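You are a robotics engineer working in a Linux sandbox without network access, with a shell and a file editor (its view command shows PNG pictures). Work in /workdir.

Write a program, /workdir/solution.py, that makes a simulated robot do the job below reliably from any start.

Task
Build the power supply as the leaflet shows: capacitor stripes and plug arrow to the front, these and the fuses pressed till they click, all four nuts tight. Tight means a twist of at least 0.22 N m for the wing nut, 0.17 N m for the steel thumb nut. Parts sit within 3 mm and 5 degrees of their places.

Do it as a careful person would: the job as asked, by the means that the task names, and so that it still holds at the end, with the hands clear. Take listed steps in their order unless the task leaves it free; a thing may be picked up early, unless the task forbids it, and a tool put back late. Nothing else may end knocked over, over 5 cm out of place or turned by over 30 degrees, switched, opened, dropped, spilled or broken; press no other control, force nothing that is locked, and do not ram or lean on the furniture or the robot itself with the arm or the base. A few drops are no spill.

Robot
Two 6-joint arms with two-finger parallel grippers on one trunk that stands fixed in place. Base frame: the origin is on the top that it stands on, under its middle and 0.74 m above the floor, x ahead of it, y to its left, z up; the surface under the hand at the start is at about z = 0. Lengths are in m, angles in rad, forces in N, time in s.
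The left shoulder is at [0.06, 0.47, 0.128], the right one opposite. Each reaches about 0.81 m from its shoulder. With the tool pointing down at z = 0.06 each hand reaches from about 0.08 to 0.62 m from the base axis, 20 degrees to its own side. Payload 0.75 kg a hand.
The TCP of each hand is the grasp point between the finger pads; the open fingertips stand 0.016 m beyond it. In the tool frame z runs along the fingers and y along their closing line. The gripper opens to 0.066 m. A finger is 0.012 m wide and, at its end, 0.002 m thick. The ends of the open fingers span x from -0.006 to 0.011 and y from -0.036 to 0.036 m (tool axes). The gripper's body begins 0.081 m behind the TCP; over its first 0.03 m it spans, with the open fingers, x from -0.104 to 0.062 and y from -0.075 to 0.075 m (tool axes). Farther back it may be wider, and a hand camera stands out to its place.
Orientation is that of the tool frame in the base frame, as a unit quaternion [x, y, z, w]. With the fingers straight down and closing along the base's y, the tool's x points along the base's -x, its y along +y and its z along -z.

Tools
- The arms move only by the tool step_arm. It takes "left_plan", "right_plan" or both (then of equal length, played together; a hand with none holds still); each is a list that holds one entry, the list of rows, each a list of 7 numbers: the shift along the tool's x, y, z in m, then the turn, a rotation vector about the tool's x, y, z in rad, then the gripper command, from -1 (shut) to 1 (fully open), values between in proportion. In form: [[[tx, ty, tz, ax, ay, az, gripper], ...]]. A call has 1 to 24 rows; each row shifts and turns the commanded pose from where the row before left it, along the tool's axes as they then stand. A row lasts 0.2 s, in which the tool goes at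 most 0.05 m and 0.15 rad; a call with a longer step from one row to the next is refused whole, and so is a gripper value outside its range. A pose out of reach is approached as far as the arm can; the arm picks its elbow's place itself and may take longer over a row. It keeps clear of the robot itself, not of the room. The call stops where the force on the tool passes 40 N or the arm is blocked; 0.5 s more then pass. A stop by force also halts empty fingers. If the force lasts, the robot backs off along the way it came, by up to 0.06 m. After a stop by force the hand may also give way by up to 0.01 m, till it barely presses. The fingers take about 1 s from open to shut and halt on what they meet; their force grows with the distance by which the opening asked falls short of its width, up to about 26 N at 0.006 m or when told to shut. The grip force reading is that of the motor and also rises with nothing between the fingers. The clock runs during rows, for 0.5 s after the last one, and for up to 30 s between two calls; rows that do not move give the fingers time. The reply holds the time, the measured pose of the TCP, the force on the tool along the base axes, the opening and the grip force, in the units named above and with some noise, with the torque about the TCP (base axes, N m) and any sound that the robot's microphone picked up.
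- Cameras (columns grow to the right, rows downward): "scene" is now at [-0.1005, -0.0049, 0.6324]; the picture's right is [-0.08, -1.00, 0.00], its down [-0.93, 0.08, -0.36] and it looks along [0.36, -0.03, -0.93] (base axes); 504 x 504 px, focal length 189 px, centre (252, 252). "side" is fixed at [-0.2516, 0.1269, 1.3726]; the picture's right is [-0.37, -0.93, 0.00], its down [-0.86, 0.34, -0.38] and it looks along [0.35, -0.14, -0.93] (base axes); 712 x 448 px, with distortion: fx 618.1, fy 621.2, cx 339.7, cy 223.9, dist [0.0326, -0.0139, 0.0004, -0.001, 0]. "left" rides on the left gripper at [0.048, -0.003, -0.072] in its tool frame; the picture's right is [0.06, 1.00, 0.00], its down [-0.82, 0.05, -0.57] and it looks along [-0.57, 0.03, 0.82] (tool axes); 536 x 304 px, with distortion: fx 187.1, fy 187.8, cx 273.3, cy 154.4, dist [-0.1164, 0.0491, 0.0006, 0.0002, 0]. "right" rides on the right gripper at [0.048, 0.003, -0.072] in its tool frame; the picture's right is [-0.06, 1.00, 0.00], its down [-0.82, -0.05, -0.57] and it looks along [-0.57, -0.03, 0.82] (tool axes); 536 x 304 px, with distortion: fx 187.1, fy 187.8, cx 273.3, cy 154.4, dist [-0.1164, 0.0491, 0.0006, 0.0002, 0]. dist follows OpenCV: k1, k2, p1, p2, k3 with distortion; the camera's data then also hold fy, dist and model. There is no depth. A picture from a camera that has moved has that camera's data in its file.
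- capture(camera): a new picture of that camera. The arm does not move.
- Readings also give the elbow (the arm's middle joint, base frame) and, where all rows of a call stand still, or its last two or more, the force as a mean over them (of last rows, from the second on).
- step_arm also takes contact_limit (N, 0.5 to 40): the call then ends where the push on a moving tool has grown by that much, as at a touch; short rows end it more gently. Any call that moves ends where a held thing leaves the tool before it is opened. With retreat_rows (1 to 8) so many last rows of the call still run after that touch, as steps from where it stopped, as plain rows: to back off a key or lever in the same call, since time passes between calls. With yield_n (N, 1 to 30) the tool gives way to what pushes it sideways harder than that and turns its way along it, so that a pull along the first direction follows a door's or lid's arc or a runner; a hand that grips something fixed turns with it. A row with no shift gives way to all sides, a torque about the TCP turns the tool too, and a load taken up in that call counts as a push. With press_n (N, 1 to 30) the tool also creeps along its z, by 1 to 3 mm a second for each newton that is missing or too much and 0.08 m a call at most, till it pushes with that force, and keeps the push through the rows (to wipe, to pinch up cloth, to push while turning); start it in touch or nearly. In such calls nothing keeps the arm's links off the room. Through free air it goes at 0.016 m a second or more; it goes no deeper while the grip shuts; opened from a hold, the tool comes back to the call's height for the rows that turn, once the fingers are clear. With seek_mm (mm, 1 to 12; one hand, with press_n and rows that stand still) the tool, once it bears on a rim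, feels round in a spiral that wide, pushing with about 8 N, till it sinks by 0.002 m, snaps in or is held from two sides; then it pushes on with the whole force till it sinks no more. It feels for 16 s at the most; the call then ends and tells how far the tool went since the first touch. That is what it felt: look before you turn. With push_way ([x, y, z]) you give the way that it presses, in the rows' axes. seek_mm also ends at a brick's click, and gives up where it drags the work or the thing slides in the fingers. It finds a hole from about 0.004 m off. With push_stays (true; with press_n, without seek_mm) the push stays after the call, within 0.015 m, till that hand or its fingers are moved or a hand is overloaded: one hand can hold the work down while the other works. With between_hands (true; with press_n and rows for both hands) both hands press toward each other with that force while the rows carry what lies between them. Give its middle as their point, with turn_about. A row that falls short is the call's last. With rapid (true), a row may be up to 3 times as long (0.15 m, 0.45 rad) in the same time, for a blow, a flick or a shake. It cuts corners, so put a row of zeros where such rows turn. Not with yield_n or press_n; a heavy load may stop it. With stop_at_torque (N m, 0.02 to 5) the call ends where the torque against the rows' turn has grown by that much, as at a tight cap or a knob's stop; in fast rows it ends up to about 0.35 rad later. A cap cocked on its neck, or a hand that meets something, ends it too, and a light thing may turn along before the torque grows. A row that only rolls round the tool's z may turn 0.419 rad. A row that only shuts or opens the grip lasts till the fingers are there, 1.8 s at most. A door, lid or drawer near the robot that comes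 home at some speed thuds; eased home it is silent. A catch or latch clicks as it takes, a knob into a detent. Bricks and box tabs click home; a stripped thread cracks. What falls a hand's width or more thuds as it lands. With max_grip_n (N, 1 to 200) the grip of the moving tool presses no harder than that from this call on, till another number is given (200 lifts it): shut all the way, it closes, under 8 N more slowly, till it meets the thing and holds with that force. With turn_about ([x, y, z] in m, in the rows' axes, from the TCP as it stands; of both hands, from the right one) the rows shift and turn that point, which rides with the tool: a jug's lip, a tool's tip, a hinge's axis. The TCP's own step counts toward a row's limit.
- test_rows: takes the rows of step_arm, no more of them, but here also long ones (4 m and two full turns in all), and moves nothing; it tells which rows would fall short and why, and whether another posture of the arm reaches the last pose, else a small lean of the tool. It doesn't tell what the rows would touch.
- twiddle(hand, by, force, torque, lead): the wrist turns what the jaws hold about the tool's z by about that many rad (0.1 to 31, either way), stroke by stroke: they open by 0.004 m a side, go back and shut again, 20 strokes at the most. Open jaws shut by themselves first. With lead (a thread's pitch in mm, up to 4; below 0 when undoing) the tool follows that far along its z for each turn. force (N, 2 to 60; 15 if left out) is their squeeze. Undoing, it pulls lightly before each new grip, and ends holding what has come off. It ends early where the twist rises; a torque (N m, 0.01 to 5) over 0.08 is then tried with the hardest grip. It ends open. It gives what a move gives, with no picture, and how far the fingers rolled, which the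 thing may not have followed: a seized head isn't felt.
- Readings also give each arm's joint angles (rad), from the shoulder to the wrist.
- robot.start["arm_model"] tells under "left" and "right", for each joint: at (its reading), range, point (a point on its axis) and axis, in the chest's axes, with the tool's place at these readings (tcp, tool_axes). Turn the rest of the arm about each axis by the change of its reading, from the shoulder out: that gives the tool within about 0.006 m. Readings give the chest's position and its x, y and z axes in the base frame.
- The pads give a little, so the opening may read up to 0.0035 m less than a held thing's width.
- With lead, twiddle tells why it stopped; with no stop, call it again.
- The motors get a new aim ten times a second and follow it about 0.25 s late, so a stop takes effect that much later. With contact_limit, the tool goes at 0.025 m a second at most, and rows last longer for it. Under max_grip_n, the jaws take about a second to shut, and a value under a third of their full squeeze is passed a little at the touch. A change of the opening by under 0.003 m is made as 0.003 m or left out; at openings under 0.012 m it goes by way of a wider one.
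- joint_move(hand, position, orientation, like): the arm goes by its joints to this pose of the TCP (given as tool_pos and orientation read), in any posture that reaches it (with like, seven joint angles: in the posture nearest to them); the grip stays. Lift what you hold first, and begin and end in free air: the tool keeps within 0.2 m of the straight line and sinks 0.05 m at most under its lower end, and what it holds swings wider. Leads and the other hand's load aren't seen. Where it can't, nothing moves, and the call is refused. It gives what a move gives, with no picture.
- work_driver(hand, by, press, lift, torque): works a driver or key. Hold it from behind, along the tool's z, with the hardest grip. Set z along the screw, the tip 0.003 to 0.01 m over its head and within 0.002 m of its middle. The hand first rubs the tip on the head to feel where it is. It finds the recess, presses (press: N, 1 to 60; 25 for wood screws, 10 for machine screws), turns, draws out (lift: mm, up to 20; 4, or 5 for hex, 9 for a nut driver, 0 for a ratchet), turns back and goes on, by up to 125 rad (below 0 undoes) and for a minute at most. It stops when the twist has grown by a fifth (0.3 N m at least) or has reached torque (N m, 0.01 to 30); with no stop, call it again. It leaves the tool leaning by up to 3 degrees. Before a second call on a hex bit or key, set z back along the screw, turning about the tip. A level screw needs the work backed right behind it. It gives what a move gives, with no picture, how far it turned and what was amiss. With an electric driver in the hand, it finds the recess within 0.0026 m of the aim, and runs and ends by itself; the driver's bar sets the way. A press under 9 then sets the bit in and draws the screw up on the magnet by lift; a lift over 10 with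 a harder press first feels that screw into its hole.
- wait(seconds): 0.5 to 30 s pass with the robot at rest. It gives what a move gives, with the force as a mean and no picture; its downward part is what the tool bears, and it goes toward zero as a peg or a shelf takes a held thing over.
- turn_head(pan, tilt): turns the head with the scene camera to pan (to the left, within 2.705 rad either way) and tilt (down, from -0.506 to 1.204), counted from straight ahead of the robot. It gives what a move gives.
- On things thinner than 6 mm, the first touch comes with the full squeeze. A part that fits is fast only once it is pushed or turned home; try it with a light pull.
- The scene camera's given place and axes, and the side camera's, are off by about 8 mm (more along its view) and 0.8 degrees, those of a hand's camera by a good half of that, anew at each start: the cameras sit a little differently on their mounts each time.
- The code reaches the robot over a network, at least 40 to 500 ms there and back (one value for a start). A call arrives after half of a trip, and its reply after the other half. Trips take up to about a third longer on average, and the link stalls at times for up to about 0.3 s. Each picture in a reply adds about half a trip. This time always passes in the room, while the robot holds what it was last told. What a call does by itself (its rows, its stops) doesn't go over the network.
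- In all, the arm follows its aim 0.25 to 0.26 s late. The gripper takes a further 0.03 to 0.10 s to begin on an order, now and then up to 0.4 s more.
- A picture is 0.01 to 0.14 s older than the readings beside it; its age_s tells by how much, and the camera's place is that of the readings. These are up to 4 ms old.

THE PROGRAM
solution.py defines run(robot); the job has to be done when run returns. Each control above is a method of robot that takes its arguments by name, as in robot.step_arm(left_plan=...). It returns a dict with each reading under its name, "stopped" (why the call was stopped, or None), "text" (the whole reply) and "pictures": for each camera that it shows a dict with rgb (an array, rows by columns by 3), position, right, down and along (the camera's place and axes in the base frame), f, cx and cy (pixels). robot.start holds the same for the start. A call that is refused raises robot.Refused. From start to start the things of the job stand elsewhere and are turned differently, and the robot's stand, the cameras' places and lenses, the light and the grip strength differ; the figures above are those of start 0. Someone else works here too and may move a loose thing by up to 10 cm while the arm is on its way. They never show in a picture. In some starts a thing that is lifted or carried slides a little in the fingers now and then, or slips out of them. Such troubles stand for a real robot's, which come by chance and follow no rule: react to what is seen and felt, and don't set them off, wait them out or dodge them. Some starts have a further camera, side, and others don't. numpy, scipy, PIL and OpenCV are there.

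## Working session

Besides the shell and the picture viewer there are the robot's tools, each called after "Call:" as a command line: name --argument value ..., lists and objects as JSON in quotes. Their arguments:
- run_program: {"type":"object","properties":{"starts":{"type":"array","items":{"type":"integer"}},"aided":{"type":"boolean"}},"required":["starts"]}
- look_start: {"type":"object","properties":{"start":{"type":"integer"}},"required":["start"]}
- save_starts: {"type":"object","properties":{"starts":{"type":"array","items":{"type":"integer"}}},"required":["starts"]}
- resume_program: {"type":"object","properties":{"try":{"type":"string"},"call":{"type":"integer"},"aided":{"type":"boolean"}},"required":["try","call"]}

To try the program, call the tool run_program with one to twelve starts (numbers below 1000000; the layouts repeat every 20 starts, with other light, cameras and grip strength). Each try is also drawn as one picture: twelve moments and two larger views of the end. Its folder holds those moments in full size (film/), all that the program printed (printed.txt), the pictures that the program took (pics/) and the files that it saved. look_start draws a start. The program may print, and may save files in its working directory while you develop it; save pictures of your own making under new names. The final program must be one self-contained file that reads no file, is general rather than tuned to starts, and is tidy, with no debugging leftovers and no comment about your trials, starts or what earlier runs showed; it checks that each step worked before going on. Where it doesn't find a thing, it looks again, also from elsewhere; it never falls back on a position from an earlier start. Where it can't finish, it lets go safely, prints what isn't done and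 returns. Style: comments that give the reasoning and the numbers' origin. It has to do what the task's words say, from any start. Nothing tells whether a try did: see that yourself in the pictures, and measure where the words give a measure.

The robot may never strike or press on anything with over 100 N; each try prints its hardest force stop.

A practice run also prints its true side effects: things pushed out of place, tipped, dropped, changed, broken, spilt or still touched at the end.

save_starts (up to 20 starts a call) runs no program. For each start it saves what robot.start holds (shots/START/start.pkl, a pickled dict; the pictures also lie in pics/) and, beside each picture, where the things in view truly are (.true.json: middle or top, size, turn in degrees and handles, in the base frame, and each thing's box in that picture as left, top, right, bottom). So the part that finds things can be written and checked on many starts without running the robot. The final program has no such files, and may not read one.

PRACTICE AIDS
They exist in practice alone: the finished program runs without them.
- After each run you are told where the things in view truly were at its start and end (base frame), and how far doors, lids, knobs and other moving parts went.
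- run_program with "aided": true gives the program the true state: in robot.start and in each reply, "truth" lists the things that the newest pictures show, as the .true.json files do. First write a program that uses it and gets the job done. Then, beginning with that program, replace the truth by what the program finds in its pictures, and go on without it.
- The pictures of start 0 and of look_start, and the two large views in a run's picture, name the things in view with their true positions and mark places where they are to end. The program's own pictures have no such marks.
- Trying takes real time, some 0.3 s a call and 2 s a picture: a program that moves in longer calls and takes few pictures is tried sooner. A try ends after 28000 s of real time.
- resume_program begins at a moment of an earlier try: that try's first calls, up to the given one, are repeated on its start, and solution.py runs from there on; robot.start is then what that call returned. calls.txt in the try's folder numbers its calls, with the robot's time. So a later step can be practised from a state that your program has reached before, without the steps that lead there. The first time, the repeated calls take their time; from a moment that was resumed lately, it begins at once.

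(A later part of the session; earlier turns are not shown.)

```bash
cd /workdir && cat /tmp/x2.py && echo ------- && cat /tmp/x3.py && echo ------- && cat dev/build.py dev/tail.py dev/state.py dev/snap.py dev/off.py dev/surv.py dev/crops.py dev/replay.py dev/calls.py dev/speed.py
```

```text
def experiment(robot):
    b=Hands(robot)
    b.survey()
    left,right=b.arms;C=b.chassis
    def of(k):return [t for t in b.world.things if t.kind is k and t.pose is not None]
    def start(arm,t,base,place,entry,w=False):
        TRACE('say','=====',t.kind.name)
        for i in range(3):
            p=t.pose[:3,3]
            try:
                b.pick(arm,t,base.pose@place);return b.bring(arm,t,base,place,entry,w)
            except Failed as e:
                TRACE('say','FAILED',e);t.pose=None;t.holder=None;arm.push=0;arm.set_opening(66);arm.move(raised(arm.tool(),50))
                views=[v for d in(-50,0,50) for v in b.view_from(arm,p+X*d,130,0)]
                b.search([t],views,p[:2]+np.array([[1,1],[1,-1],[-1,-1],[-1,1]])*110)
                for v in views:b.world.observe(v)
        raise Failed
    def off(arm,t,target):return t.where()[:3,3]-(target()@t.pose)[:3,3]
    def thread(arm,t,place,top,gap):
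        target=start(arm,t,C,place,top-place[2,3])
        b.lower(arm,t,target,gap)
        b.release(arm,t,target()@t.pose)
    def nut(arm,t,place,top,hard):
        entry=top-place[2,3];target=start(arm,t,C,place,entry,True)
        for h in (entry,entry-3,entry-5):
            arm.move(target(h),step=1.5,free=False);TRACE('say','nut',h,off(arm,t,target),arm.force,arm.torque)
        b.look(arm)
        for i in range(22):
            ok=arm.roll(2.0-arm.clockwise*arm.joints[5],stop_at_torque=0.12);TRACE('say','roll',i,arm.joints[5],(arm.tool()-target0)[:3,3] if i else off(arm,t,target),arm.force,arm.torque[2],arm.opening)
            if i==0:target0=target()
            if not ok:break
            arm.set_opening(t.kind.width+10);arm.follow([arm.joints],free=False)
            if i==0:b.world.put(t,t.where(),spread(.3,1,0,0.05))
            else:t.pose=spun(t.pose,-np.pi);b.world.doubt(t,spread(0,1,0,.05))
            arm.roll(-(t.kind.period or 4.7));arm.move(pose((*(C.pose@place)[:2,3],target0[2,3]+2),turn(Z*(heading(arm.tool())+np.pi))@DOWN))
            TRACE('say','   seen',b.look(arm)[t],(inverse(C.pose@place)@t.pose)[:3,3],wrapped(heading(t.pose)-heading(arm.tool()),np.pi))
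            arm.set_opening(0);arm.send([],rest=1)
        for i in range(14):
            arm.roll(0.06,rest=2);TRACE('say','tight',arm.joints[5],arm.torque[2],arm.opening)
            if abs(arm.torque[2])>(2 if hard else .35):break
        arm.look()
        b.release(arm,t,t.pose)
    def press(arm,t,place,entry,top):
        target=start(arm,t,B,place,entry)
        for h in np.arange(entry,-1,-3):
            arm.move(target(h),step=1.5,free=False);TRACE('say','in',h,off(arm,t,target),arm.force)
            if off(arm,t,target)[2]>h+2:break
        for F in (5,10,15,20):
            arm.push=F;arm.move(target(off(arm,t,target)[2]-1),free=False,rest=2);TRACE('say','push',F,off(arm,t,target),arm.force);arm.look()
        arm.push=0;arm.move(target(off(arm,t,target)[2]),free=False)
        b.release(arm,t,target()@t.pose);arm.set_opening(0);arm.send([],rest=1)
        T=pose((B.pose@place)[:3,3]+Z*(top+TIP),arm.tool()[:3,:3])
        arm.move(raised(T,10));arm.move(raised(T,0),step=1.5,free=False)
        for F in (0,10,18,26):
            arm.push=F;arm.move(raised(T,arm.tool()[2,3]-T[2,3]-1),free=False,rest=2);TRACE('say','tips',F,arm.tool()[:3,3]-T[:3,3],arm.force)
        arm.push=0;arm.move(raised(T,20),step=5);arm.set_opening(66);arm.send([],rest=1);TRACE('say','end',b.look(arm)[t],(inverse(B.pose@place)@t.pose)[:3,3])
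    B=of(BOARD)[0];S=[(x,y-39) for x,y in CORNERS]
    if PART!=1:
        for kind,z,gap in ((PAD,0,5),(TRANSFORMER,3,0),(DISC,30,4)):
            for t,xy in zip(of(kind),BOLTS):thread(left,t,pose((*xy,z)),BOLT_TOP,gap)
        for t,xy,own in zip(of(WING_NUT),BOLTS,(1,0)):nut(left,t,pose((*xy,34)),BOLT_TOP,own)
        b.travel(left,b.parking[left])
    if PART:
        left.move(b.parking[left])
        for t,xy,top in zip(of(SPACER),S,STUD_TOPS):thread(right,t,pose((*xy,0)),top,0)
        thread(right,B,pose(BOARD_PLACE),24,0)
        for t,xy,own in zip(of(THUMB_NUT),S,(0,1)):nut(right,t,pose((*xy,15.8)),24,own)
        for t,xy in zip(of(FUSE),FUSE_CLIPS):press(right,t,pose((*xy,6),turn(Z*np.pi/2)),7,3)
        for t,xy in zip(of(CAPACITOR),CAPACITOR_RINGS):press(right,t,pose((*xy,1.8)),5,40)
        press(right,of(PLUG)[0],pose((*PLUG_SOCKET,1.8)),7,22)
        b.travel(right,b.parking[right])
PART=2
-------
def experiment(robot):
    b=Hands(robot);restore(b,pickle.load(open('/workdir/states/a.pkl','rb')))
    left,right=b.arms;C=b.chassis
    def tr(arm,name):
        T=[t for t in arm.reply.get('truth',[]) if t['name'].endswith(name) and length(np.array(t['centre'][:2])*1e3-arm.tool()[:2,3])<40]
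        return T[0] if T else dict(yaw=None,centre=[0,0,0])
    def trial(arm,name,P,hd,x,z,wide,shut,back,steps,limit):
        def T(h):return pose(P,turn(Z*hd))@pose((x,0,z+TIP+h),DOWN)
        arm.set_opening(wide);arm.send([],rest=1)
        arm.move(T(12),step=5);b.look(arm);arm.move(T(0),step=3)
        arm.set_opening(shut);arm.send([],rest=2);b.look(arm)
        TRACE('say','TRIAL',name,x,z,shut,carry(inverse(arm.tool()),P),arm.opening,tr(arm,name)['yaw'])
        if back:arm.roll(-back)
        w=arm.opening
        ok=arm.roll(2.0,pace=0.1,stop_at_torque=0.12)
        for i in range(steps):
            TRACE('say',' ',round(np.degrees(arm.joints[5]),1),tr(arm,name)['yaw'],arm.torque[2],round(arm.opening,1),carry(inverse(arm.tool()),P).round(1),arm.force.round(0))
            if i and abs(arm.torque[2])>limit or arm.opening<w-1.6:break
            arm.roll(0.06,rest=1)
        arm.set_opening(wide);arm.send([],rest=2);TRACE('say','end',tr(arm,name))
    P=carry(C.pose,(-53,14,15.8))
    for x,z,hd in ((2.5,2,0.5),(4,2,0.5),(1,2,0.5),(2.5,5,0.5)):
        trial(right,'thumb nut',P,hd,x,z,34,0,0.8,10,0.5)
    right.move(raised(right.tool(),40));b.travel(right,b.parking[right])
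    P=carry(C.pose,(-37,72,34));left.set_opening(44)
    b.travel(left,pose(P+Z*50,DOWN));b.look(left);left.send([],rest=1)
    for x,z,shut,back in ((2,3,0,0),(2,3,0,1),(0,3,0,1),(2,3,20,3)):
        hd=wrapped(np.radians(tr(left,'wing nut')['yaw'])-.5,np.pi)+.5
        trial(left,'wing nut',P,hd,x,z,44,shut,back,14,0.45)
-------
"""build.py [dev tail file] : joins src/*.py into solution.py (dev build with log, or final without)"""
import sys,glob,re
def source():
    return ''.join(open(f).read() for f in sorted(glob.glob('/workdir/src/*.py')))
if __name__=='__main__':
    s=source()
    if len(sys.argv)>1: s+=open('/workdir/dev/tail.py').read()+open('/workdir/dev/state.py').read()+(open(sys.argv[1]).read() if sys.argv[1]!='-' else '')
    else: s=re.sub(r'^ *TRACE\(.*\n','',s,flags=re.M).rstrip()+'\n'
    open('/workdir/solution.py','w').write(s);compile(s,'solution.py','exec');print(len(s.split('\n')),'lines')

# ======== development only ========
import pickle, traceback, time
np.set_printoptions(precision=2, suppress=True, linewidth=170)
LOG = []
HOOKS = {}
SAID = []
def TRACE(what, *a):
    if what in HOOKS: HOOKS[what](*a)
    elif what == 'say': SAID.append(' '.join(map(str, [f'[{len(LOG)} {NOW[0]:.0f}s]', *[round(float(x), 2) if isinstance(x, (float, np.floating)) else x for x in a]])))
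NOW = [0]
class Logged:
    def __init__(s, robot): s.r = robot; s.start = robot.start; s.Refused = robot.Refused
    def __getstate__(s): return {}
    def __getattr__(s, name):
        if name.startswith('__') or name == 'r': raise AttributeError(name)
        def call(**k):
            o = getattr(s.r, name)(**k)
            e = dict(o); e['pictures'] = {c: {a: b for a, b in p.items() if a != 'rgb'} for c, p in o.get('pictures', {}).items()}
            LOG.append((name, k, e)); NOW[0] = o.get('time_s', NOW[0])
            odd = [l for l in o['text'].split('\n') if not l.startswith(('time_s', 'left_', 'right_', 'left joints allow', 'right joints allow', 'chest', 'head', 'stops so far'))]
            if odd and name != 'capture': TRACE('say', '   >>', ' | '.join(odd)[:400])
            return o
        return call
_run = run
def run(robot):
    r = Logged(robot)
    try: globals().get('experiment', _run)(r)
    except Exception: SAID.append(traceback.format_exc()); print(SAID[-1][-300:])
    finally:
        if type(robot).__name__ != 'Fake':
            pickle.dump((robot.start, LOG), open('log.pkl', 'wb')); open('said.txt', 'w').write('\n'.join(SAID) + '\n')
    print('end', len(LOG), NOW[0], round(time.process_time()))
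def snapshot(b):
    import copy
    arms = [{k: v for k, v in a.__dict__.items() if k not in ('robot', 'reply', 'view')} for a in b.arms]
    things = [{**t.__dict__, 'kind': t.kind.name, 'holder': t.holder and t.holder.hand} for t in b.world.things]
    return copy.deepcopy(dict(arms=arms, things=things, cov=b.world.cov, tray=b.tray, parking=[b.parking[a] for a in b.arms]))
def restore(b, d):
    kinds = {k.name: k for k in LOOSE_KINDS + [CHASSIS]}; hands = {a.hand: a for a in b.arms}
    for a, e in zip(b.arms, d['arms']): a.__dict__.update(e); a.read(b.robot.start)
    b.world.things = []
    for e in d['things']:
        t = Thing(None, None); t.__dict__.update({**e, 'kind': kinds[e['kind']], 'holder': hands.get(e['holder'])}); b.world.things.append(t)
    b.chassis = b.world.things[0]; b.world.cov = d['cov']; b.tray = d['tray']; b.parking = dict(zip(b.arms, d['parking']))
"""snap.py RUN: replays a try with its own source and stores the state after each look"""
import sys;sys.path.insert(0,'/workdir/dev')
from replay import *
from state import snapshot
run=sys.argv[1];G=load_run(run);snaps={}
def look(b,v,out):
    n=len(G['LOG']);snaps[n]=snapshot(b);snaps[n]['out']=[out.get(t) for t in b.world.things];snaps[n]['hand']=v.arm.hand
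G['HOOKS']['look']=look
play(G,run)
pickle.dump(snaps,open(f'/workdir/states/{run}.pkl','wb'))
"""offline harness: the present source on the stored state and picture of a look"""
import sys;sys.path.insert(0,'/workdir/dev')
from replay import *
from crops import pics
G=load();globals().update({k:v for k,v in G.items() if not k.startswith('__') and k not in('run','play')})
class Run:
    def __init__(s,run):
        s.start,s.L,s.P=pics(run);s.S=pickle.load(open(f'/workdir/states/{run}.pkl','rb'));s.old=run<'015'
    def at(s,n,state=None):
        class R:start=s.start
        b=G.get('Job',G['Hands'])(R);R.start=[e[2] for e in s.L[:n] if e[0]!='capture'][-1];restore(b,s.S[state or n])
        if s.old and WING_NUT.width<20:
            for t in b.world.things:
                if t.kind is WING_NUT and t.pose is not None:t.pose=t.pose@pose(axes=turn(Z*np.pi/2))
        h=s.L[n-1][1]['camera'];arm=b.arms[h=='right'];p=dict(s.L[n-1][2]['pictures'][h]);p['rgb']=cv2.imread(s.P[n])[...,::-1]
        v=View(p,arm);v.locate();return b,v
def sheet(ims,cols):
    while len(ims)%cols:ims.append(ims[0]*0)
    cv2.imwrite('/tmp/o.png',np.vstack([np.hstack(ims[i:i+cols]) for i in range(0,len(ims),cols)]))
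"""surv.py RUN...: the present survey on a try's first pictures, against the true layout"""
import sys,os,time;sys.path.insert(0,'/workdir/dev')
from off import *
TRUE={'board':[(307,-330,15,0)],'transformer':[(203,153,5),(203,240,5)],'pad':[(327,153,14),(327,235,14)],'clamp disc':[(210,323,14),(320,323,14)],'plug':[(215,-323,5,-15)],'thumb nut':[(185,-173,5),(185,-227,5)],'capacitor':[(337,-173,5,35),(337,-228,5,-25)],'wing nut':[(268,195,5,77),(268,277,5,-78)],'spacer':[(x,y,5) for x in(235,280) for y in(-175,-223)],'fuse':[(183,-287,16,90),(183,-360,16,90)]}
def surveyed(run):
    s,L,P=pics(run);caps=sorted(P)
    class R:
        start=s
        def capture(camera):
            n=[c for c in caps if L[c-1][1]['camera']==camera][0];caps.remove(n);o=L[n-1][2];o['pictures'][camera]['rgb']=cv2.imread(P[n])[...,::-1]
            b.arms[camera=='right'].read([e[2] for e in L[:n] if e[0]!='capture'][-1]);return o
    Arm.follow=lambda *a,**k:True
    b=Bench(R);b.survey();return b
if __name__=='__main__':
  for run in sys.argv[1:]:
    if os.environ.get('K'):HOOKS['candidate']=lambda k,score,share,f:k.name in os.environ['K'] and share>.25 and print('  ',k.name,round(score,2),round(share,2),f[:3,3].round(),np.degrees(heading(f)).round())
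    t0=time.time();b=surveyed(run);W=pose((266,-15,14))@inverse(b.chassis.pose);print(run,round(time.time()-t0),'s',end=' ')
    for t in b.world.things[1:]:
        if t.pose is None:print(t.kind.name,'MISSING',end='; ');continue
        F=W@t.pose;q=min(TRUE[t.kind.name],key=lambda q:length(F[:3,3]-q[:3]));a=wrapped(np.degrees(heading(F))-q[3],np.degrees(t.kind.period)) if len(q)>3 else 0
        if length(F[:3,3]-q[:3])>1.6 or abs(a)>3:print(t.kind.name,F[:3,3]-q[:3],round(a),end='; ')
    print()
import sys,os,pickle,cv2,numpy as np
def pics(run):
    d=f'/workdir/runs/{run}';s,L=pickle.load(open(d+'/log.pkl','rb'))
    P=sorted([f for f in os.listdir(d+'/pics') if f.endswith('png') and not f.startswith('000')],key=lambda f:int(f.split('_')[0]))
    idx=[i+1 for i,e in enumerate(L) if e[2]['pictures']];P=P[len(P)-len(idx):]
    return s,L,{i:f'{d}/pics/{p}' for i,p in zip(idx,P)}
if __name__=='__main__':
    W=int(os.environ.get("W",60));Y0=int(os.environ.get("Y",155));ims=[];cols=int(os.environ.get('C',6))
    for a in sys.argv[1:]:
        if '_' in a:s,L,P=pics(a);continue
        n=int(a)
        while n not in P:n-=1
        o=cv2.imread(P[n])[::-1,::-1][Y0-W:Y0+W,263-W:263+W];o=cv2.resize(o,(240,240),interpolation=cv2.INTER_CUBIC);cv2.putText(o,str(n),(3,15),0,.5,(0,255,255),1);ims.append(o)
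    while len(ims)%cols:ims.append(ims[0]*0)
    cv2.imwrite('/tmp/o.png',np.vstack([np.hstack(ims[i:i+cols]) for i in range(0,len(ims),cols)]))
"""replays a try's replies to the present source"""
import sys,pickle,cv2,numpy as np
sys.path.insert(0,'/workdir/dev')
from build import source
from mont import mont
class End(BaseException):pass
class Fake:
    replay=True
    class Refused(Exception):pass
    def __init__(s,run,upto=1e9):
        s.d=f'/workdir/runs/{run}';s.start,s.log=pickle.load(open(s.d+'/log.pkl','rb'));s.i=0;s.upto=upto
        import os;s.pics=sorted([f for f in os.listdir(s.d+'/pics') if f.endswith('png') and not f.startswith('000')],key=lambda f:int(f.split('_')[0]))
        s.pics=s.pics[len(s.pics)-sum(len(e[2]['pictures']) for e in s.log):]
    def __getattr__(s,name):
        def call(**k):
            if s.i>=min(len(s.log),s.upto) or s.log[s.i][0]!=name:print('replay ends at',s.i,name);raise End
            o=s.log[s.i][2];s.i+=1
            for c,p in o['pictures'].items():p['rgb']=cv2.imread(f'{s.d}/pics/{s.pics.pop(0)}')[...,::-1]
            return o
        return call
def load(extra=None):
    G={'__name__':'solution'};s=source()+open('/workdir/dev/tail.py').read()+open('/workdir/dev/state.py').read()+(open(extra).read() if extra else '');open('/tmp/replay_src.py','w').write(s);exec(compile(s,'/tmp/replay_src.py','exec'),G);return G
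def play(G,run,upto=1e9):
    try:G['run'](Fake(run,upto))
    except End:pass
def overlay(G,world,view,things=None,sc=2,zoom=None):
    o=cv2.resize(view.rgb.astype(np.uint8)[...,::-1],None,fx=sc,fy=sc,interpolation=cv2.INTER_CUBIC);cam=world.camera(view);sol=world.solids();c=None
    for t in things or world.things:
        if t.pose is None:continue
        f=t.where(view.joints if t.holder is view.arm else None);rel=G['inverse'](cam)@f
        P=G['carry'](f,t.kind.seen_from(G['inverse'](rel)[:3,3])[0]);keep,u,n,_=world._edges(view,t.kind,rel,~world.hidden(P,cam[:3,3],sol))
        if t is zoom:c=view.pixels(G['carry'](rel,[0,0,t.kind.face*.6]))
        if not len(u):continue
        off,ok=view.edge_offsets(u,n,t.kind.edges[keep,9:12],2)
        for p,g in zip((u+.5)*sc-.5,ok&(abs(off)<.8)):cv2.circle(o,(int(p[0]+.5),int(p[1]+.5)),1,(0,255,0) if g else (255,0,255),-1)
    if c is not None:o=cv2.getRectSubPix(o,(400,400),tuple(float(x) for x in (c+.5)*sc))
    return np.ascontiguousarray(o[::-1,::-1])
def load_run(run):
    G={'__name__':'solution'};f=f'/workdir/runs/{run}/solution.py';exec(compile(open(f).read(),f,'exec'),G);return G
def truth(G):
    for n,k,o in G['LOG'][::-1]:
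        if o.get('truth'):return o['truth']
import sys,pickle
s,L=pickle.load(open(f'/workdir/runs/{sys.argv[1]}/log.pkl','rb'))
for i in range(int(sys.argv[2]),min(len(L),int(sys.argv[3]))+1):
    n,k,o=L[i-1]
    if n=='capture':continue
    h='left' if 'left_plan' in k or k.get('hand')=='left' else 'right'
    print(i,n[:4],len(k.get(h+'_plan',[[]])[0]),o['time_s'],*[o[h+'_'+x] for x in('tool_pos','contact_force','torque','grip_width','gripper_force')],o['stopped'] or '')
import sys,os,pickle
d=f'/workdir/runs/{sys.argv[1]}';s,L=pickle.load(open(d+'/log.pkl','rb'))
P=sorted([f for f in os.listdir(d+'/pics') if f.endswith('png') and not f.startswith('000')],key=lambda f:int(f.split('_')[0]))
T=[];t=0
for i,(n,k,o) in enumerate(L):
    t=o.get('time_s',t)
    if n=='capture':T.append((i,t))
m=[os.path.getmtime(f'{d}/pics/{p}') for p in P];t0=os.path.getmtime(d+'/solution.py')
print([(T[i][0],int(T[i][1]),int(m[i]-t0)) for i in range(0,min(len(T),len(m)),max(1,len(T)//14))],len(T),int(os.path.getmtime(d+'/log.pkl')-t0))
```

```bash
cd /workdir && ls runs states; cat runs/013_start5/said.txt | cut -c1-170 | head -330
```

```text
runs:
002_start1
003_start0
004_start0
005_start0
005_start1
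005_start2
005_start3
006_start1
006_start3
006_start4
007_start0
007_start1
007_start2
007_start3
008_start0
008_start1
008_start2
008_start3
009_start0
010_start0
011_start2
012_start2
012_start3
013_start2
013_start3
013_start5
014_start5

states:
012_start2.pkl
012_start3.pkl
013_start2.pkl
013_start3.pkl
013_start5.pkl
a.pkl
[41 75s] ===== pad
[44 104s] down pad [-0.39 -0.04 -0.6 ]
[46 106s] down pad [-0.53 -0.66 -0.51]
[48 107s] shut 50.7 [ 1.55  0.4  11.34] [-0.83  0.15  2.47] 32.1
[49 107s] taken True [ 1.46  0.12 11.37]
[51 110s] lifted True 50.7 [ 1.46  0.12 11.39] [-0.06 -0.16 -0.  ]
[54 115s] hold True 50.7 [ 1.45  0.12 11.44] [-0.07 -0.15 -0.  ]
[55 117s] over pad [ 0.67  0.98 -0.4 ] [ 0.1 -0.9  2.5]
[56 117s] hold True 50.7 [ 1.44  0.12 11.51] [ 0.   -0.13 -0.  ]
[57 119s] over pad [ 0.87  0.22 -0.07] [0.  0.5 1.5]
[58 119s] hold True 50.7 [ 1.43  0.11 11.52] [ 0.07 -0.01  0.  ]
[59 121s] lower 40.59 [0.02 0.71 0.06] [ 0.3 -0.7  1.4]
[60 122s] lower 36.65 [ 0.2   0.62 -0.49] [0.4 0.3 2. ]
[61 124s] lower 32.16 [0.32 1.08 0.26] [ 0.5 -0.9  1.6]
[62 125s] lower 28.42 [0.27 0.62 0.42] [ 0.7 -0.3  0.7]
[63 126s] lower 24.84 [0.32 1.13 0.81] [ 0.  -0.1  2.5]
[64 128s] lower 21.65 [0.27 0.98 0.22] [ 0.  -0.4  1.6]
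[65 129s] lower 17.88 [0.24 1.09 1.06] [-0.2  0.1  1. ]
[66 130s] lower 14.94 [0.26 0.94 0.95] [ 0.  -1.1  1.8]
[67 132s] lower 11.89 [0.25 0.93 1.99] [-0.4 -0.1  1.3]
[68 133s] lower 9.89 [0.3  0.71 0.72] [0.4 0.3 2. ]
[69 134s] lower 6.61 [0.44 0.43 0.42] [-0.2 -1.4  1.3]
[70 136s] lower 4 [0.2  1.19 0.03] [ 0.4 -0.8  1.9]
[73 139s] released True [ 0.07  0.57 -0.41]
[73 139s] ===== pad
[77 145s] down pad [ 0.24  0.13 -0.89]
[79 147s] down pad [ 0.18  0.39 -1.27]
[81 149s] shut 50.7 [ 0.97 -0.05 12.62] [-0.91  0.93  5.75] 31.5
[82 149s] taken True [ 0.86  0.06 12.66]
[84 152s] lifted True 50.7 [ 0.85  0.06 12.73] [ 0.11  0.01 -0.  ]
[87 156s] hold True 50.7 [ 0.84  0.08 12.81] [-0.14 -0.23  0.  ]
[88 158s] over pad [ 1.16 -0.34  1.77] [0.8 0.2 2. ]
[89 158s] hold True 50.7 [ 0.83  0.09 12.89] [-0.12 -0.21 -0.  ]
[90 160s] over pad [ 0.15  1.42 -0.95] [ 0.3 -1.   1.5]
[91 160s] hold True 50.7 [ 0.82  0.11 12.97] [-0.18 -0.09  0.  ]
[92 162s] lower 39.65 [ 0.72  0.79 -0.73] [0.4 0.2 1.8]
[93 163s] lower 34.92 [ 0.57  0.63 -0.15] [ 1.  -0.7  1.9]
[94 164s] lower 30.77 [0.43 0.93 0.6 ] [ 0.  -0.7  1.8]
[95 166s] lower 27.37 [0.67 0.81 0.61] [ 0.4 -0.1  1.7]
[96 167s] lower 23.98 [0.66 0.81 0.51] [0. 0. 1.]
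[97 169s] lower 20.49 [ 0.4   1.12 -0.43] [-0.8  1.   0.5]
[98 170s] lower 16.06 [-0.52 -0.17  0.31] [-0.5  1.1  1.1]
[99 172s] lower 12.37 [-0.23 -0.43  1.13] [ 0.6 -0.1  1.8]
[100 173s] lower 9.5 [-0.61  0.24 -0.57] [-0.7  0.   1.8]
[101 174s] lower 4.93 [-0.73  0.19  0.77] [-0.9  0.3  1.1]
[104 178s] released True [-0.47 -0.   -0.33]
[104 178s] ===== transformer
[108 185s] down transformer [ 0.08  0.35 -0.14]
[110 187s] down transformer [-0.1   0.04 -0.87]
[112 189s] shut 57.7 [ 1.29  0.23 23.06] [ 0.13 -0.57  2.72] 32.0
[113 189s] taken True [ 0.91 -0.01 23.02]
[115 192s] lifted True 57.7 [ 0.9  -0.01 22.98] [-0.05 -0.08 -0.  ]
[118 197s] hold True 57.7 [ 0.91 -0.02 22.96] [ 0.14  0.05 -0.  ]
[119 199s] over transformer [ 0.68 -0.59  1.08] [-1.1  0.3 -1.4]
[120 199s] hold True 57.7 [ 0.91 -0.03 22.96] [ 0.1  -0.03 -0.  ]
[121 201s] over transformer [ 0.57 -0.43  0.78] [ 0.9 -0.6 -0.8]
[122 201s] hold True 57.7 [ 0.91 -0.02 22.95] [ 0.03  0.03 -0.  ]
[123 203s] lower 38.48 [ 0.2   0.78 -0.54] [ 0.6 -0.7 -1.5]
[124 204s] lower 33.94 [ 0.6   0.2  -0.55] [-0.3  0.  -1.3]
[125 205s] lower 29.39 [0.18 0.18 0.54] [ 0.5  0.6 -1.6]
[126 207s] lower 25.94 [0.13 0.52 0.04] [-0.3  0.1 -1.9]
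[127 208s] lower 21.98 [-0.25 -0.23  0.38] [ 0.3 -1.1 -2. ]
[128 209s] lower 18.35 [0.05 0.18 1.17] [-0.3 -0.4 -1.8]
[129 211s] lower 15.52 [0.09 0.19 0.06] [ 0.  -0.1 -0.9]
[130 212s] lower 11.57 [-0.35  0.42 -0.27] [-0.4 -0.6 -2.3]
[131 214s] lower 7.3 [-0.03  0.3   0.42] [-0.1  0.  -2.4]
[132 215s] lower 3.72 [-0.28  0.62 -0.2 ] [-0.8  0.4 -1.7]
[133 216s] lower -0.49 [-0.23  0.42  0.6 ] [ 0.8  0.2 -1.3]
[136 220s] released True [-0.16  0.23 -0.26]
[136 220s] ===== transformer
[140 226s] down transformer [-0.4   1.01  0.13]
[142 228s] down transformer [-0.23  0.49 -0.51]
[144 230s] shut 57.7 [ 1.41 -0.31 22.63] [-0.39  1.02  8.41] 32.1
[145 230s] taken True [ 1.26 -0.03 22.77]
[147 233s] lifted False 57.3 [ 1.26 -0.03 22.77] [ 0.04 -0.12  0.  ]
[150 238s] hold (False, 'slid') 57.3 [ 1.26 -0.03 22.77] [0. 0. 0.]
[151 240s] over transformer [ 0.11  0.63 -1.11] [-1.4  1.7 -1.8]
[152 240s] hold (True, 'slid') 57.3 [ 1.48  0.06 39.67] [ 0.2  -0.08 -0.  ]
[153 242s] over transformer [ 0.29 -0.77 -0.96] [ 2.  -0.7 -4.9]
[154 242s] hold True 57.3 [ 1.54  0.1  39.78] [ 0.05  0.03 -0.  ]
[155 244s] lower 36.62 [ 0.24 -0.91  0.39] [ 2.8 -4.6 -3.4]
[156 246s] lower 33.01 [ 0.12 -1.14 -0.2 ] [-0.2  0.3 -1.6]
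[157 247s] lower 28.81 [-0.25 -0.59 -0.41] [ 0.3 -0.6 -1.6]
[158 249s] lower 24.4 [-0.16 -0.96  0.62] [-0.8 -0.2 -0.8]
[159 250s] lower 21.02 [-0.22 -1.19  0.23] [ 1.  -0.7 -1.9]
[160 251s] lower 17.24 [-0.39 -0.87  1.14] [ 0.7 -0.3 -0.7]
[161 253s] lower 14.38 [-0.35 -1.12  1.55] [ 0.  -0.7 -1.8]
[162 254s] lower 11.93 [-0.72 -0.46 -0.12] [ 0.  -0.6 -2.5]
[163 255s] lower 7.8 [-0.92 -0.5   1.53] [-0.5  0.  -1.6]
[164 257s] lower 5.33 [-0.72 -0.57  0.53] [-0.5  0.6 -1.6]
[165 258s] lower 1.86 [-0.24 -1.4   0.66] [ 0.2 -0.4 -1.8]
[166 259s] lower -1 [-0.25 -1.16  1.  ] [ 0.6 -0.2 -1.3]
[169 263s] released True [-0.58 -0.66 -0.12]
[169 263s] ===== clamp disc
[173 271s] down clamp disc [ 0.96 -0.6   0.14]
[175 272s] down clamp disc [ 0.48 -0.81 -0.46]
[177 274s] shut 44.8 [ 0.52  0.27 11.59] [-0.28 -0.16  2.35] 32.3
[178 274s] taken True [ 0.64  0.09 11.64]
[180 277s] lifted True 44.8 [ 0.63  0.09 11.67] [-0.01  0.19  0.  ]
[183 283s] hold True 44.8 [ 0.62  0.11 11.58] [-0.01 -0.2   0.  ]
[184 285s] over clamp disc [ 1.58  0.99 -0.73] [-0.7 -0.4  1.2]
[185 285s] hold True 44.8 [ 0.61  0.11 11.53] [-0.01 -0.21 -0.  ]
[186 287s] over clamp disc [ 1.1   0.26 -1.64] [-1.  -0.6  1.7]
[187 287s] hold True 44.8 [ 0.61  0.12 11.61] [-0.05 -0.08  0.  ]
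[188 288s] lower 8.99 [-0.43  0.5  -0.89] [ 0.4 -0.2  1.2]
[189 290s] lower 4.1 [-0.19  0.08  0.4 ] [ 0.  -0.7  2.6]
[192 293s] released False [0. 0. 0.]
[192 293s] ===== clamp disc
[195 300s] down clamp disc [ 0.84  0.66 -0.08]
[197 301s] down clamp disc [ 0.31  0.95 -0.13]
[199 304s] shut 44.8 [ 0.95 -1.05 11.34] [0.07 0.18 6.25] 31.4
[200 304s] taken True [ 0.78 -0.02 11.36]
[202 306s] lifted True 44.8 [ 0.77 -0.01 11.4 ] [-0.34  0.07  0.  ]
[205 312s] hold True 44.8 [ 0.77 -0.01 11.41] [ 0.13  0.03 -0.  ]
[206 314s] over clamp disc [-0.07 -0.53  0.09] [ 0.2 -0.6  1.5]
[207 314s] hold True 44.8 [ 0.76  0.   11.4 ] [-0.02  0.09  0.  ]
[208 316s] over clamp disc [-0.48  0.11  0.67] [ 0.8 -0.7  1.1]
[209 316s] hold True 44.8 [ 0.75  0.03 11.4 ] [-0.06  0.09 -0.  ]
[210 318s] lower 11.36 [ 0.21  0.84 -1.3 ] [-0.2 -0.2  0.5]
[211 320s] lower 6.06 [ 0.23  0.68 -0.5 ] [ 0.8 -0.6  1.6]
[212 321s] lower 3 [ 0.64 -0.21  1.81] [ 0.6 -0.1  5.9]
[215 324s] released True [ 0.71 -0.17  0.43]
[215 324s] ===== wing nut
[218 330s] down wing nut [-0.12  0.23  0.37]
[220 332s] down wing nut [0.63 0.79 0.11]
[222 334s] shut 32.6 [-1.26 -0.5  18.86] [-0.17  0.61  2.58] 32.2
[223 334s] taken True [-1.37  0.05 18.84]
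[225 337s] lifted True 32.6 [-1.37  0.06 18.78] [ 0.05 -0.14  0.21]
[228 343s] hold True 32.6 [-1.37  0.03 18.71] [0.09 0.06 0.03]
[229 345s] over wing nut [ 0.48  0.26 -0.19] [ 0.4 -1.   1.9]
[230 345s] hold (True, 'slid') 32.6 [-1.34  0.13 18.63] [-0.03  0.61 -0.34]
[231 347s] over wing nut [ 0.85 -0.03 -0.42] [-0.6  1.6  1.4]
[232 347s] hold True 32.6 [-1.29  0.13 18.75] [0.25 0.64 0.01]
[233 349s] nut 6.7 [ 0.2  -0.19  7.32] [-1.1  4.  -1.4] [-0.13 -0.01  0.01]
[234 350s] nut 3.7 [ 0.4  -0.04  5.99] [-0.7  2.3  5.9] [0.09 0.15 0.04]
[235 352s] nut 1.7 [ 0.39 -0.15  5.82] [-0.4  3.6 13.4] [ 0.24  0.05 -0.02]
[237 356s] roll 0 -1.99 [ 0.61 -0.04 -0.47] [1.5 0.7 0.4] 0.04 30.0
[241 361s]    seen False [ 0.13 -0.24 -0.56] 0.01
[243 365s] roll 1 -1.99 [-0.13  1.7   1.2 ] [ 2.4 -5.2 -0.2] 0.08 30.7
[247 369s]    seen False [ 0.13 -0.23 -0.56] -0.0
[249 374s] roll 2 -1.99 [-0.12  1.86  0.97] [-0.8  1.7 -1.5] 0.03 30.7
[253 379s]    seen True [0.39 0.09 3.97] -0.12
[255 383s] roll 3 -1.99 [0.71 1.7  2.86] [ 1.1 -0.4 -1.4] 0.05 31.4
[259 388s]    seen True [0.29 0.16 3.67] -0.11
[261 392s] roll 4 -1.99 [0.52 1.72 0.17] [ 1.9 -3.1  0.5] 0.05 30.7
[265 398s]    seen True [0.19 0.13 3.29] -0.17
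[267 401s] roll 5 -1.99 [0.29 1.78 2.53] [ 0.5 -1.6 -2.6] 0.02 31.4
[271 406s]    seen False [0.2  0.13 3.27] -0.16
[273 411s] roll 6 -1.99 [-0.43  2.07 -1.22] [ 0.6 -1.7 -0.8] 0.05 30.7
[277 415s]    seen True [0.19 0.15 1.89] -0.2
[279 420s] roll 7 -1.99 [-1.31  1.88  2.03] [ 0.2 -0.4  1. ] 0.07 32.6
[283 425s]    seen False [0.19 0.15 1.88] -0.22
[285 430s] roll 8 -1.99 [-1.05  1.89  1.54] [ 0.2 -1.2  3.5] 0.04 32.6
[289 435s]    seen False [0.2  0.16 1.88] -0.21
[291 440s] roll 9 -2.0 [-0.68  1.78  3.62] [-0.1  1.4 -0.1] 0.04 32.6
[295 444s]    seen False [0.21 0.17 1.87] -0.21
[297 450s] roll 10 -1.99 [-0.55  1.84  1.81] [-1.  -1.9 -0.1] 0.0 32.6
[301 455s]    seen False [0.22 0.17 1.87] -0.2
[303 458s]    >> stopped in row 6 (left hand): the torque grew by the amount asked; the commanded pose is now the measured one
[303 458s] roll 11 -0.62 [-1.12 -1.58  3.67] [ 1.4 -3.7  1.6] -0.14 32.2
[304 460s] tight -0.66 0.11 31.8
[305 461s] tight -0.73 0.03 31.4
[306 462s] tight -0.8 -0.04 12.6
[307 464s] tight -0.85 0.03 12.6
[308 465s] tight -0.9 0.04 12.6
[309 466s] tight -0.96 0.05 12.6
[310 468s] tight -1.02 0.07 12.6
[311 469s] tight -1.08 0.08 12.6
[312 470s] tight -1.14 0.05 12.6
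[313 472s] tight -1.21 0.08 12.6
[314 473s] tight -1.26 0.08 12.6
[315 474s] tight -1.32 0.07 12.6
[316 476s] tight -1.38 0.05 12.6
[317 477s] tight -1.44 0.05 12.6
[321 481s] released False [0. 0. 0.]
[321 481s] ===== wing nut
[325 491s] down wing nut [0.15 0.56 1.55]
[327 493s] down wing nut [-0.11 -0.04  1.04]
[329 495s] shut 30.7 [ 0.07 -1.25 17.51] [0.4  0.16 1.06] 32.1
[330 495s] taken True [-1.29 -0.19 17.36]
[332 498s] lifted True 30.7 [-1.29 -0.21 17.31] [ 0.02  0.05 -0.05]
[335 504s] hold True 30.7 [-1.31 -0.21 17.1 ] [-0.07  0.04  0.14]
[336 506s] over wing nut [-0.73 -0.43 -0.08] [ 0.6 -1.4  1.5]
[337 506s] hold (True, 'slid') 30.7 [-1.3  -0.23 16.73] [-0.95 -0.46  0.13]
[338 508s] over wing nut [-1.14 -0.86 -0.42] [-0.2 -0.1  1.6]
[339 508s] hold (True, 'slid') 30.7 [-1.26 -0.05 10.28] [ 3.16 -0.3  -0.3 ]
[340 511s] nut 6.7 [ 0.41 -1.13 10.1 ] [ 1.2 -2.6  2.3] [ 0.07  0.12 -0.03]
[341 513s] nut 3.7 [ 0.5  -1.39  8.09] [0.  0.8 8.1] [0.14 0.01 0.01]
[342 515s] nut 1.7 [ 0.48 -1.55  6.78] [-1.3  1.1  8.4] [ 0.13  0.03 -0.03]
[344 517s]    >> stopped in row 4 (left hand): the torque grew by the amount asked; the commanded pose is now the measured one
[344 517s] roll 0 1.71 [-0.78 -1.44  5.52] [ 0.8 -1.3  2.9] -0.1 29.2
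[345 518s] tight 1.69 0.08 29.2
[346 520s] tight 1.62 0.1 29.2
[347 521s] tight 1.56 0.06 29.2
[348 522s] tight 1.5 0.12 29.2
[349 524s] tight 1.44 0.1 29.2
[350 525s] tight 1.38 0.17 29.2
[351 526s] tight 1.33 0.11 29.2
[352 528s] tight 1.27 0.14 29.2
[353 529s] tight 1.21 0.17 29.2
[354 530s] tight 1.14 0.1 29.2
[355 532s] tight 1.09 0.17 29.2
[356 533s] tight 1.03 0.13 29.2
[357 534s] tight 0.96 0.15 29.2
[358 536s] tight 0.9 0.12 29.2
[362 540s] released None [0. 0. 0.]
[364 545s] ===== spacer
[367 549s] down spacer [-2.28  2.3  -1.31]
[369 551s] down spacer [-1.    1.04 -1.61]
[371 553s] shut 11.8 [ 1.91 -0.61 19.22] [0.58 0.69 2.29] 32.5
[372 553s] taken True [ 1.74 -0.16 19.24]
[374 556s] lifted True 11.8 [ 1.74 -0.15 19.24] [ 0.16 -0.13  0.  ]
[377 562s] hold (True, 'slid') 11.8 [ 1.72 -0.15 17.94] [-1.83 -1.08  0.  ]
[378 564s] over spacer [ 1.92  0.25 -0.21] [ 3.1  6.9 -0.5]
[379 564s] hold True 11.8 [ 1.67 -0.15 17.99] [ 1.94 -1.39 -0.  ]
[380 566s] over spacer [-0.55 -0.93  0.58] [-2.1 -5.4 -0.6]
[381 566s] hold True 11.8 [ 1.62 -0.15 18.18] [ 0.53  0.5  -0.  ]
[382 568s] lower 24.31 [-0.85 -1.49  0.7 ] [-1.  -4.1  0. ]
[383 569s] lower 21.0 [-0.19 -0.2  -0.6 ] [0.6 0.5 2.2]
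[384 571s] lower 16.41 [-0.53 -0.28 -0.86] [ 0.3 -0.2  2. ]
[385 572s] lower 11.56 [-0.43 -0.39 -1.48] [0.7 2.5 2.1]
[386 573s] lower 6.09 [-0.37 -0.22  1.  ] [0.7 2.1 1.8]
[387 575s] lower 3.09 [-0.33 -0.15 -0.25] [ 0.4 -1.   1.6]
[388 576s] lower -1 [-0.29  0.14  1.67] [ 0.2 -0.7  7.6]
[391 580s] released False [0. 0. 0.]
[391 580s] ===== spacer
[395 587s] down spacer [0.88 0.22 1.11]
[397 589s] down spacer [1.04 0.4  0.86]
[399 591s] shut 11.8 [ 0.56 -0.12 16.9 ] [0.3  0.14 1.94] 31.9
[400 591s] taken True [ 0.35 -0.11 16.91]
[402 594s] lifted True 11.8 [ 0.35 -0.11 16.93] [ 0.02 -0.18  0.  ]
[405 598s] hold True 11.8 [ 0.35 -0.11 16.92] [-0.02  0.03  0.  ]
[406 600s] over spacer [-0.31 -0.97  0.23] [ 0.6 -0.3  1.5]
[407 600s] hold (True, 'slid') 11.8 [ 0.34 -0.12 17.2 ] [-0.46  0.73 -0.  ]
[408 602s] over spacer [ 0.55 -0.4  -0.38] [-0.3  1.1  1.5]
[409 602s] hold True 11.8 [ 0.34 -0.13 17.15] [ 0.02  0.19 -0.  ]
[410 604s] lower 23.66 [-0.16 -0.2   0.8 ] [0.2 0.5 1.6]
[411 605s] lower 20.46 [-0.5  -0.67 -0.4 ] [1.  1.6 1.2]
[412 606s] lower 16.06 [-0.11 -0.16  0.19] [0.9 0.4 1.9]
[413 608s] lower 12.24 [0.05 0.4  0.1 ] [0.6 0.8 2.5]
[414 609s] lower 8.34 [-0.18 -0.07 -0.01] [0.2 0.2 1.7]
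[415 610s] lower 4.32 [0.   0.43 0.58] [0.5 0.7 2.2]
[416 612s] lower 0.9 [-0.09  0.5   0.16] [0.3 0.  2.4]
[417 613s] lower -1 [-0.01  0.37  0.38] [-0.1 -0.5  4.4]
[420 616s] released False [0. 0. 0.]
[420 616s] ===== spacer
[424 622s] down spacer [-0.04  0.17 -0.41]
[426 624s] down spacer [ 0.05  0.33 -0.39]
[428 626s] shut 11.8 [ 0.53  0.14 17.84] [0.53 0.26 3.72] 31.6
[429 626s] taken True [ 0.89 -0.03 17.91]
[431 629s] lifted True 11.8 [ 0.89 -0.04 17.88] [ 0.11 -0.24  0.  ]
[434 634s] hold True 11.8 [ 0.89 -0.04 17.9 ] [-0.03  0.01  0.  ]
[435 636s] over spacer [-0.81  1.68  0.45] [0.4 0.9 2.7]
[436 636s] hold (False, 'slid') 11.8 [ 0.89 -0.04 17.9 ] [-0. -0. -0.]
[437 638s] over spacer [-0.27 -0.86 -2.66] [ 3.6  4.7 -0.5]
[438 638s] hold True 11.8 [ 0.89 -0.02 18.04] [-0.5   0.72  0.  ]
[439 640s] lower 17.7 [0.73 0.02 2.06] [ 4.7  6.8 -0.4]
[441 641s] hold True 11.8 [ 0.89 -0.02 18.02] [-0.01 -0.09  0.  ]
[442 643s] lower 21.56 [ 0.04 -0.39  0.36] [-0.5  0.5  1.3]
[443 645s] lower 17.92 [ 0.09 -0.14  0.43] [0.6 0.1 1.8]
[444 646s] lower 14.35 [-0.12 -1.03  0.71] [0.4 0.3 1.5]
[445 648s] lower 11.06 [0.34 0.3  1.14] [0.2 1.7 2.3]
[446 649s] lower 8.21 [0.11 0.48 3.12] [-0.4 -0.3  3. ]
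[448 650s] hold True 11.8 [ 0.9  -0.05 18.03] [-0.14  0.02 -0.  ]
[449 652s] lower 9.1 [-0.53 -0.9  -1.01] [0.6 0.9 1.4]
[450 654s] lower 4.09 [-0.46 -0.32 -0.39] [0.6 1.2 2.4]
[451 655s] lower -0.3 [-0.46 -0.48  0.53] [0.2 1.1 1.9]
[454 659s] released False [0. 0. 0.]
[454 659s] ===== spacer
[458 666s] down spacer [ 0.39 -0.32 -0.07]
[460 668s] down spacer [ 0.04 -0.48 -0.48]
[462 670s] shut 11.8 [ 1.67  0.31 17.37] [1.03 1.32 1.94] 32.2
[463 670s] taken True [ 1.51  0.08 17.39]
[465 673s] lifted True 11.8 [ 1.51  0.08 17.42] [ 0.03 -0.16  0.  ]
[468 676s] hold True 11.8 [ 1.51  0.08 17.41] [-0.03  0.01 -0.  ]
[469 678s] over spacer [ 0.91 -1.16  0.4 ] [-0.4  0.7  2.7]
[470 678s] hold (None, 'slid') 11.8 [ 1.51  0.08 17.41] [-0.  0.  0.]
[471 680s] over spacer [ 0.66 -0.57  0.8 ] [-0.6  0.3  2.3]
[472 680s] hold True 11.8 [ 1.49  0.08 17.52] [ 0.39 -0.03 -0.  ]
[473 682s] lower 21.19 [1.25 0.13 0.92] [ 0.  -1.3  1.8]
[474 684s] lower 18.11 [ 0.11 -0.46 -0.28] [-0.5  1.2  1.4]
[475 685s] lower 13.83 [ 0.17 -0.19 -0.48] [-0.6  1.2  2.8]
[476 686s] lower 9.35 [ 0.56  0.23 -0.22] [-0.4 -1.   2.2]
[477 688s] lower 5.14 [-0.12 -0.14 -0.17] [1.3 0.6 0.8]
[478 689s] lower 0.98 [0.71 0.82 0.98] [-0.8 -1.3  1.6]
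[479 690s] lower -1 [-0.15 -0.38  0.57] [-0.4 -0.5  4.4]
[482 694s] released False [0. 0. 0.]
[482 694s] ===== board
[486 701s] down board [0.58 0.38 0.73]
[488 703s] down board [1.61 0.22 0.96]
[490 705s] shut 47.4 [-0.28 -0.09 28.04] [-0.46  0.3   2.2 ] 31.6
[491 705s] taken True [-0.08 -0.04 28.11]
[493 708s] lifted True 47.4 [-0.08 -0.06 28.21] [-0.08 -0.35  0.04]
[496 713s] hold True 47.4 [-0.09 -0.05 28.07] [ 0.09  0.01 -0.07]
[497 715s] over board [ 0.46  0.03 -1.42] [0.8 0.5 1. ]
[498 715s] hold True 47.4 [-0.09 -0.05 28.23] [ 0.14 -0.04  0.08]
[499 717s] over board [ 0.53  0.51 -0.41] [0.5 0.3 1.2]
[500 717s] hold True 47.4 [-0.09 -0.05 28.21] [ 0.15  0.1  -0.01]
[501 719s] lower 9.61 [ 1.11 -0.21 -0.48] [1.1 0.7 0.6]
[502 720s] lower 5.13 [ 0.88 -0.16 -0.85] [-0.1  0.9  0.5]
[503 721s] lower 0.28 [ 0.88 -0.15 -0.02] [ 0.  -0.5  1.7]
[506 725s] released True [ 0.46  0.15 -0.01]
[506 725s] ===== thumb nut
[510 732s] down thumb nut [0.51 0.19 0.06]
[512 733s] down thumb nut [-0.45 -0.27  0.43]
[514 735s] shut 22.9 [ 0.3   0.3  18.21] [ 0.37 -0.59  2.75] 32.0
[515 735s] taken True [ 0.41  0.05 18.2 ]
[517 738s] lifted True 22.9 [ 0.4   0.05 18.12] [-0.    0.05 -0.  ]
[521 748s] hold True 22.9 [ 0.4   0.05 17.99] [-0.01  0.04 -0.  ]
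[522 750s] over thumb nut [ 0.46 -0.3  -1.12] [1.5 0.6 1.2]
[523 750s] hold (False, 'slid') 22.9 [ 0.4   0.05 17.98] [ 0.01  0.01 -0.  ]
[524 752s] over thumb nut [ 0.51 -0.92  0.35] [-0.1  1.2  0.8]
[525 752s] hold (False, 'slid') 22.9 [ 0.4   0.05 17.97] [-0.    0.01 -0.  ]
[526 754s] nut 8.2 [0.68 0.   8.16] [ 0.5 -0.1  1.9] [-0.14  0.04  0.04]
[527 755s] nut 5.2 [ 0.63 -0.28  5.11] [0.7 2.7 3.2] [-0.14  0.03  0.02]
[528 756s] nut 3.2 [ 0.53 -0.18  5.21] [-0.4 -1.9  3.9] [-0.14 -0.01 -0.03]
[530 760s] roll 0 1.99 [ 0.28 -0.04  4.54] [-2.7 -7.3  5.2] 0.04 22.9
[534 766s]    seen False [-0.04 -0.69  3.58] -1.56
[536 771s] roll 1 2.0 [0.18 0.27 0.94] [0.9 2.9 3.9] 0.03 21.8
[540 777s]    seen False [-0.04 -0.69  3.58] -1.54
[542 781s] roll 2 1.99 [ 0.85 -0.81  0.82] [1.8 3.2 0.2] 0.04 22.9
[546 787s]    seen False [-0.04 -0.7   3.58] -1.55
[548 792s] roll 3 1.99 [-0.82  1.1   2.89] [ 2.1  5.4 -0.7] 0.07 21.8
[552 797s]    seen False [-0.04 -0.7   3.58] -1.56
[554 802s] roll 4 1.98 [ 1.15 -1.34 -0.13] [ 0.1 -0.1  0.4] -0.01 22.6
[558 808s]    seen False [-0.04 -0.7   3.58] -1.55
[560 812s] roll 5 1.99 [-0.86  0.67  1.29] [1.6 5.6 0.6] 0.05 21.8
[564 818s]    seen False [-0.04 -0.7   3.58] -1.56
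[566 823s] roll 6 1.99 [-0.34  0.39  2.84] [-1.7 -0.1 -2.6] 0.04 22.6
[570 829s]    seen False [-0.04 -0.71  3.58] -1.56
```

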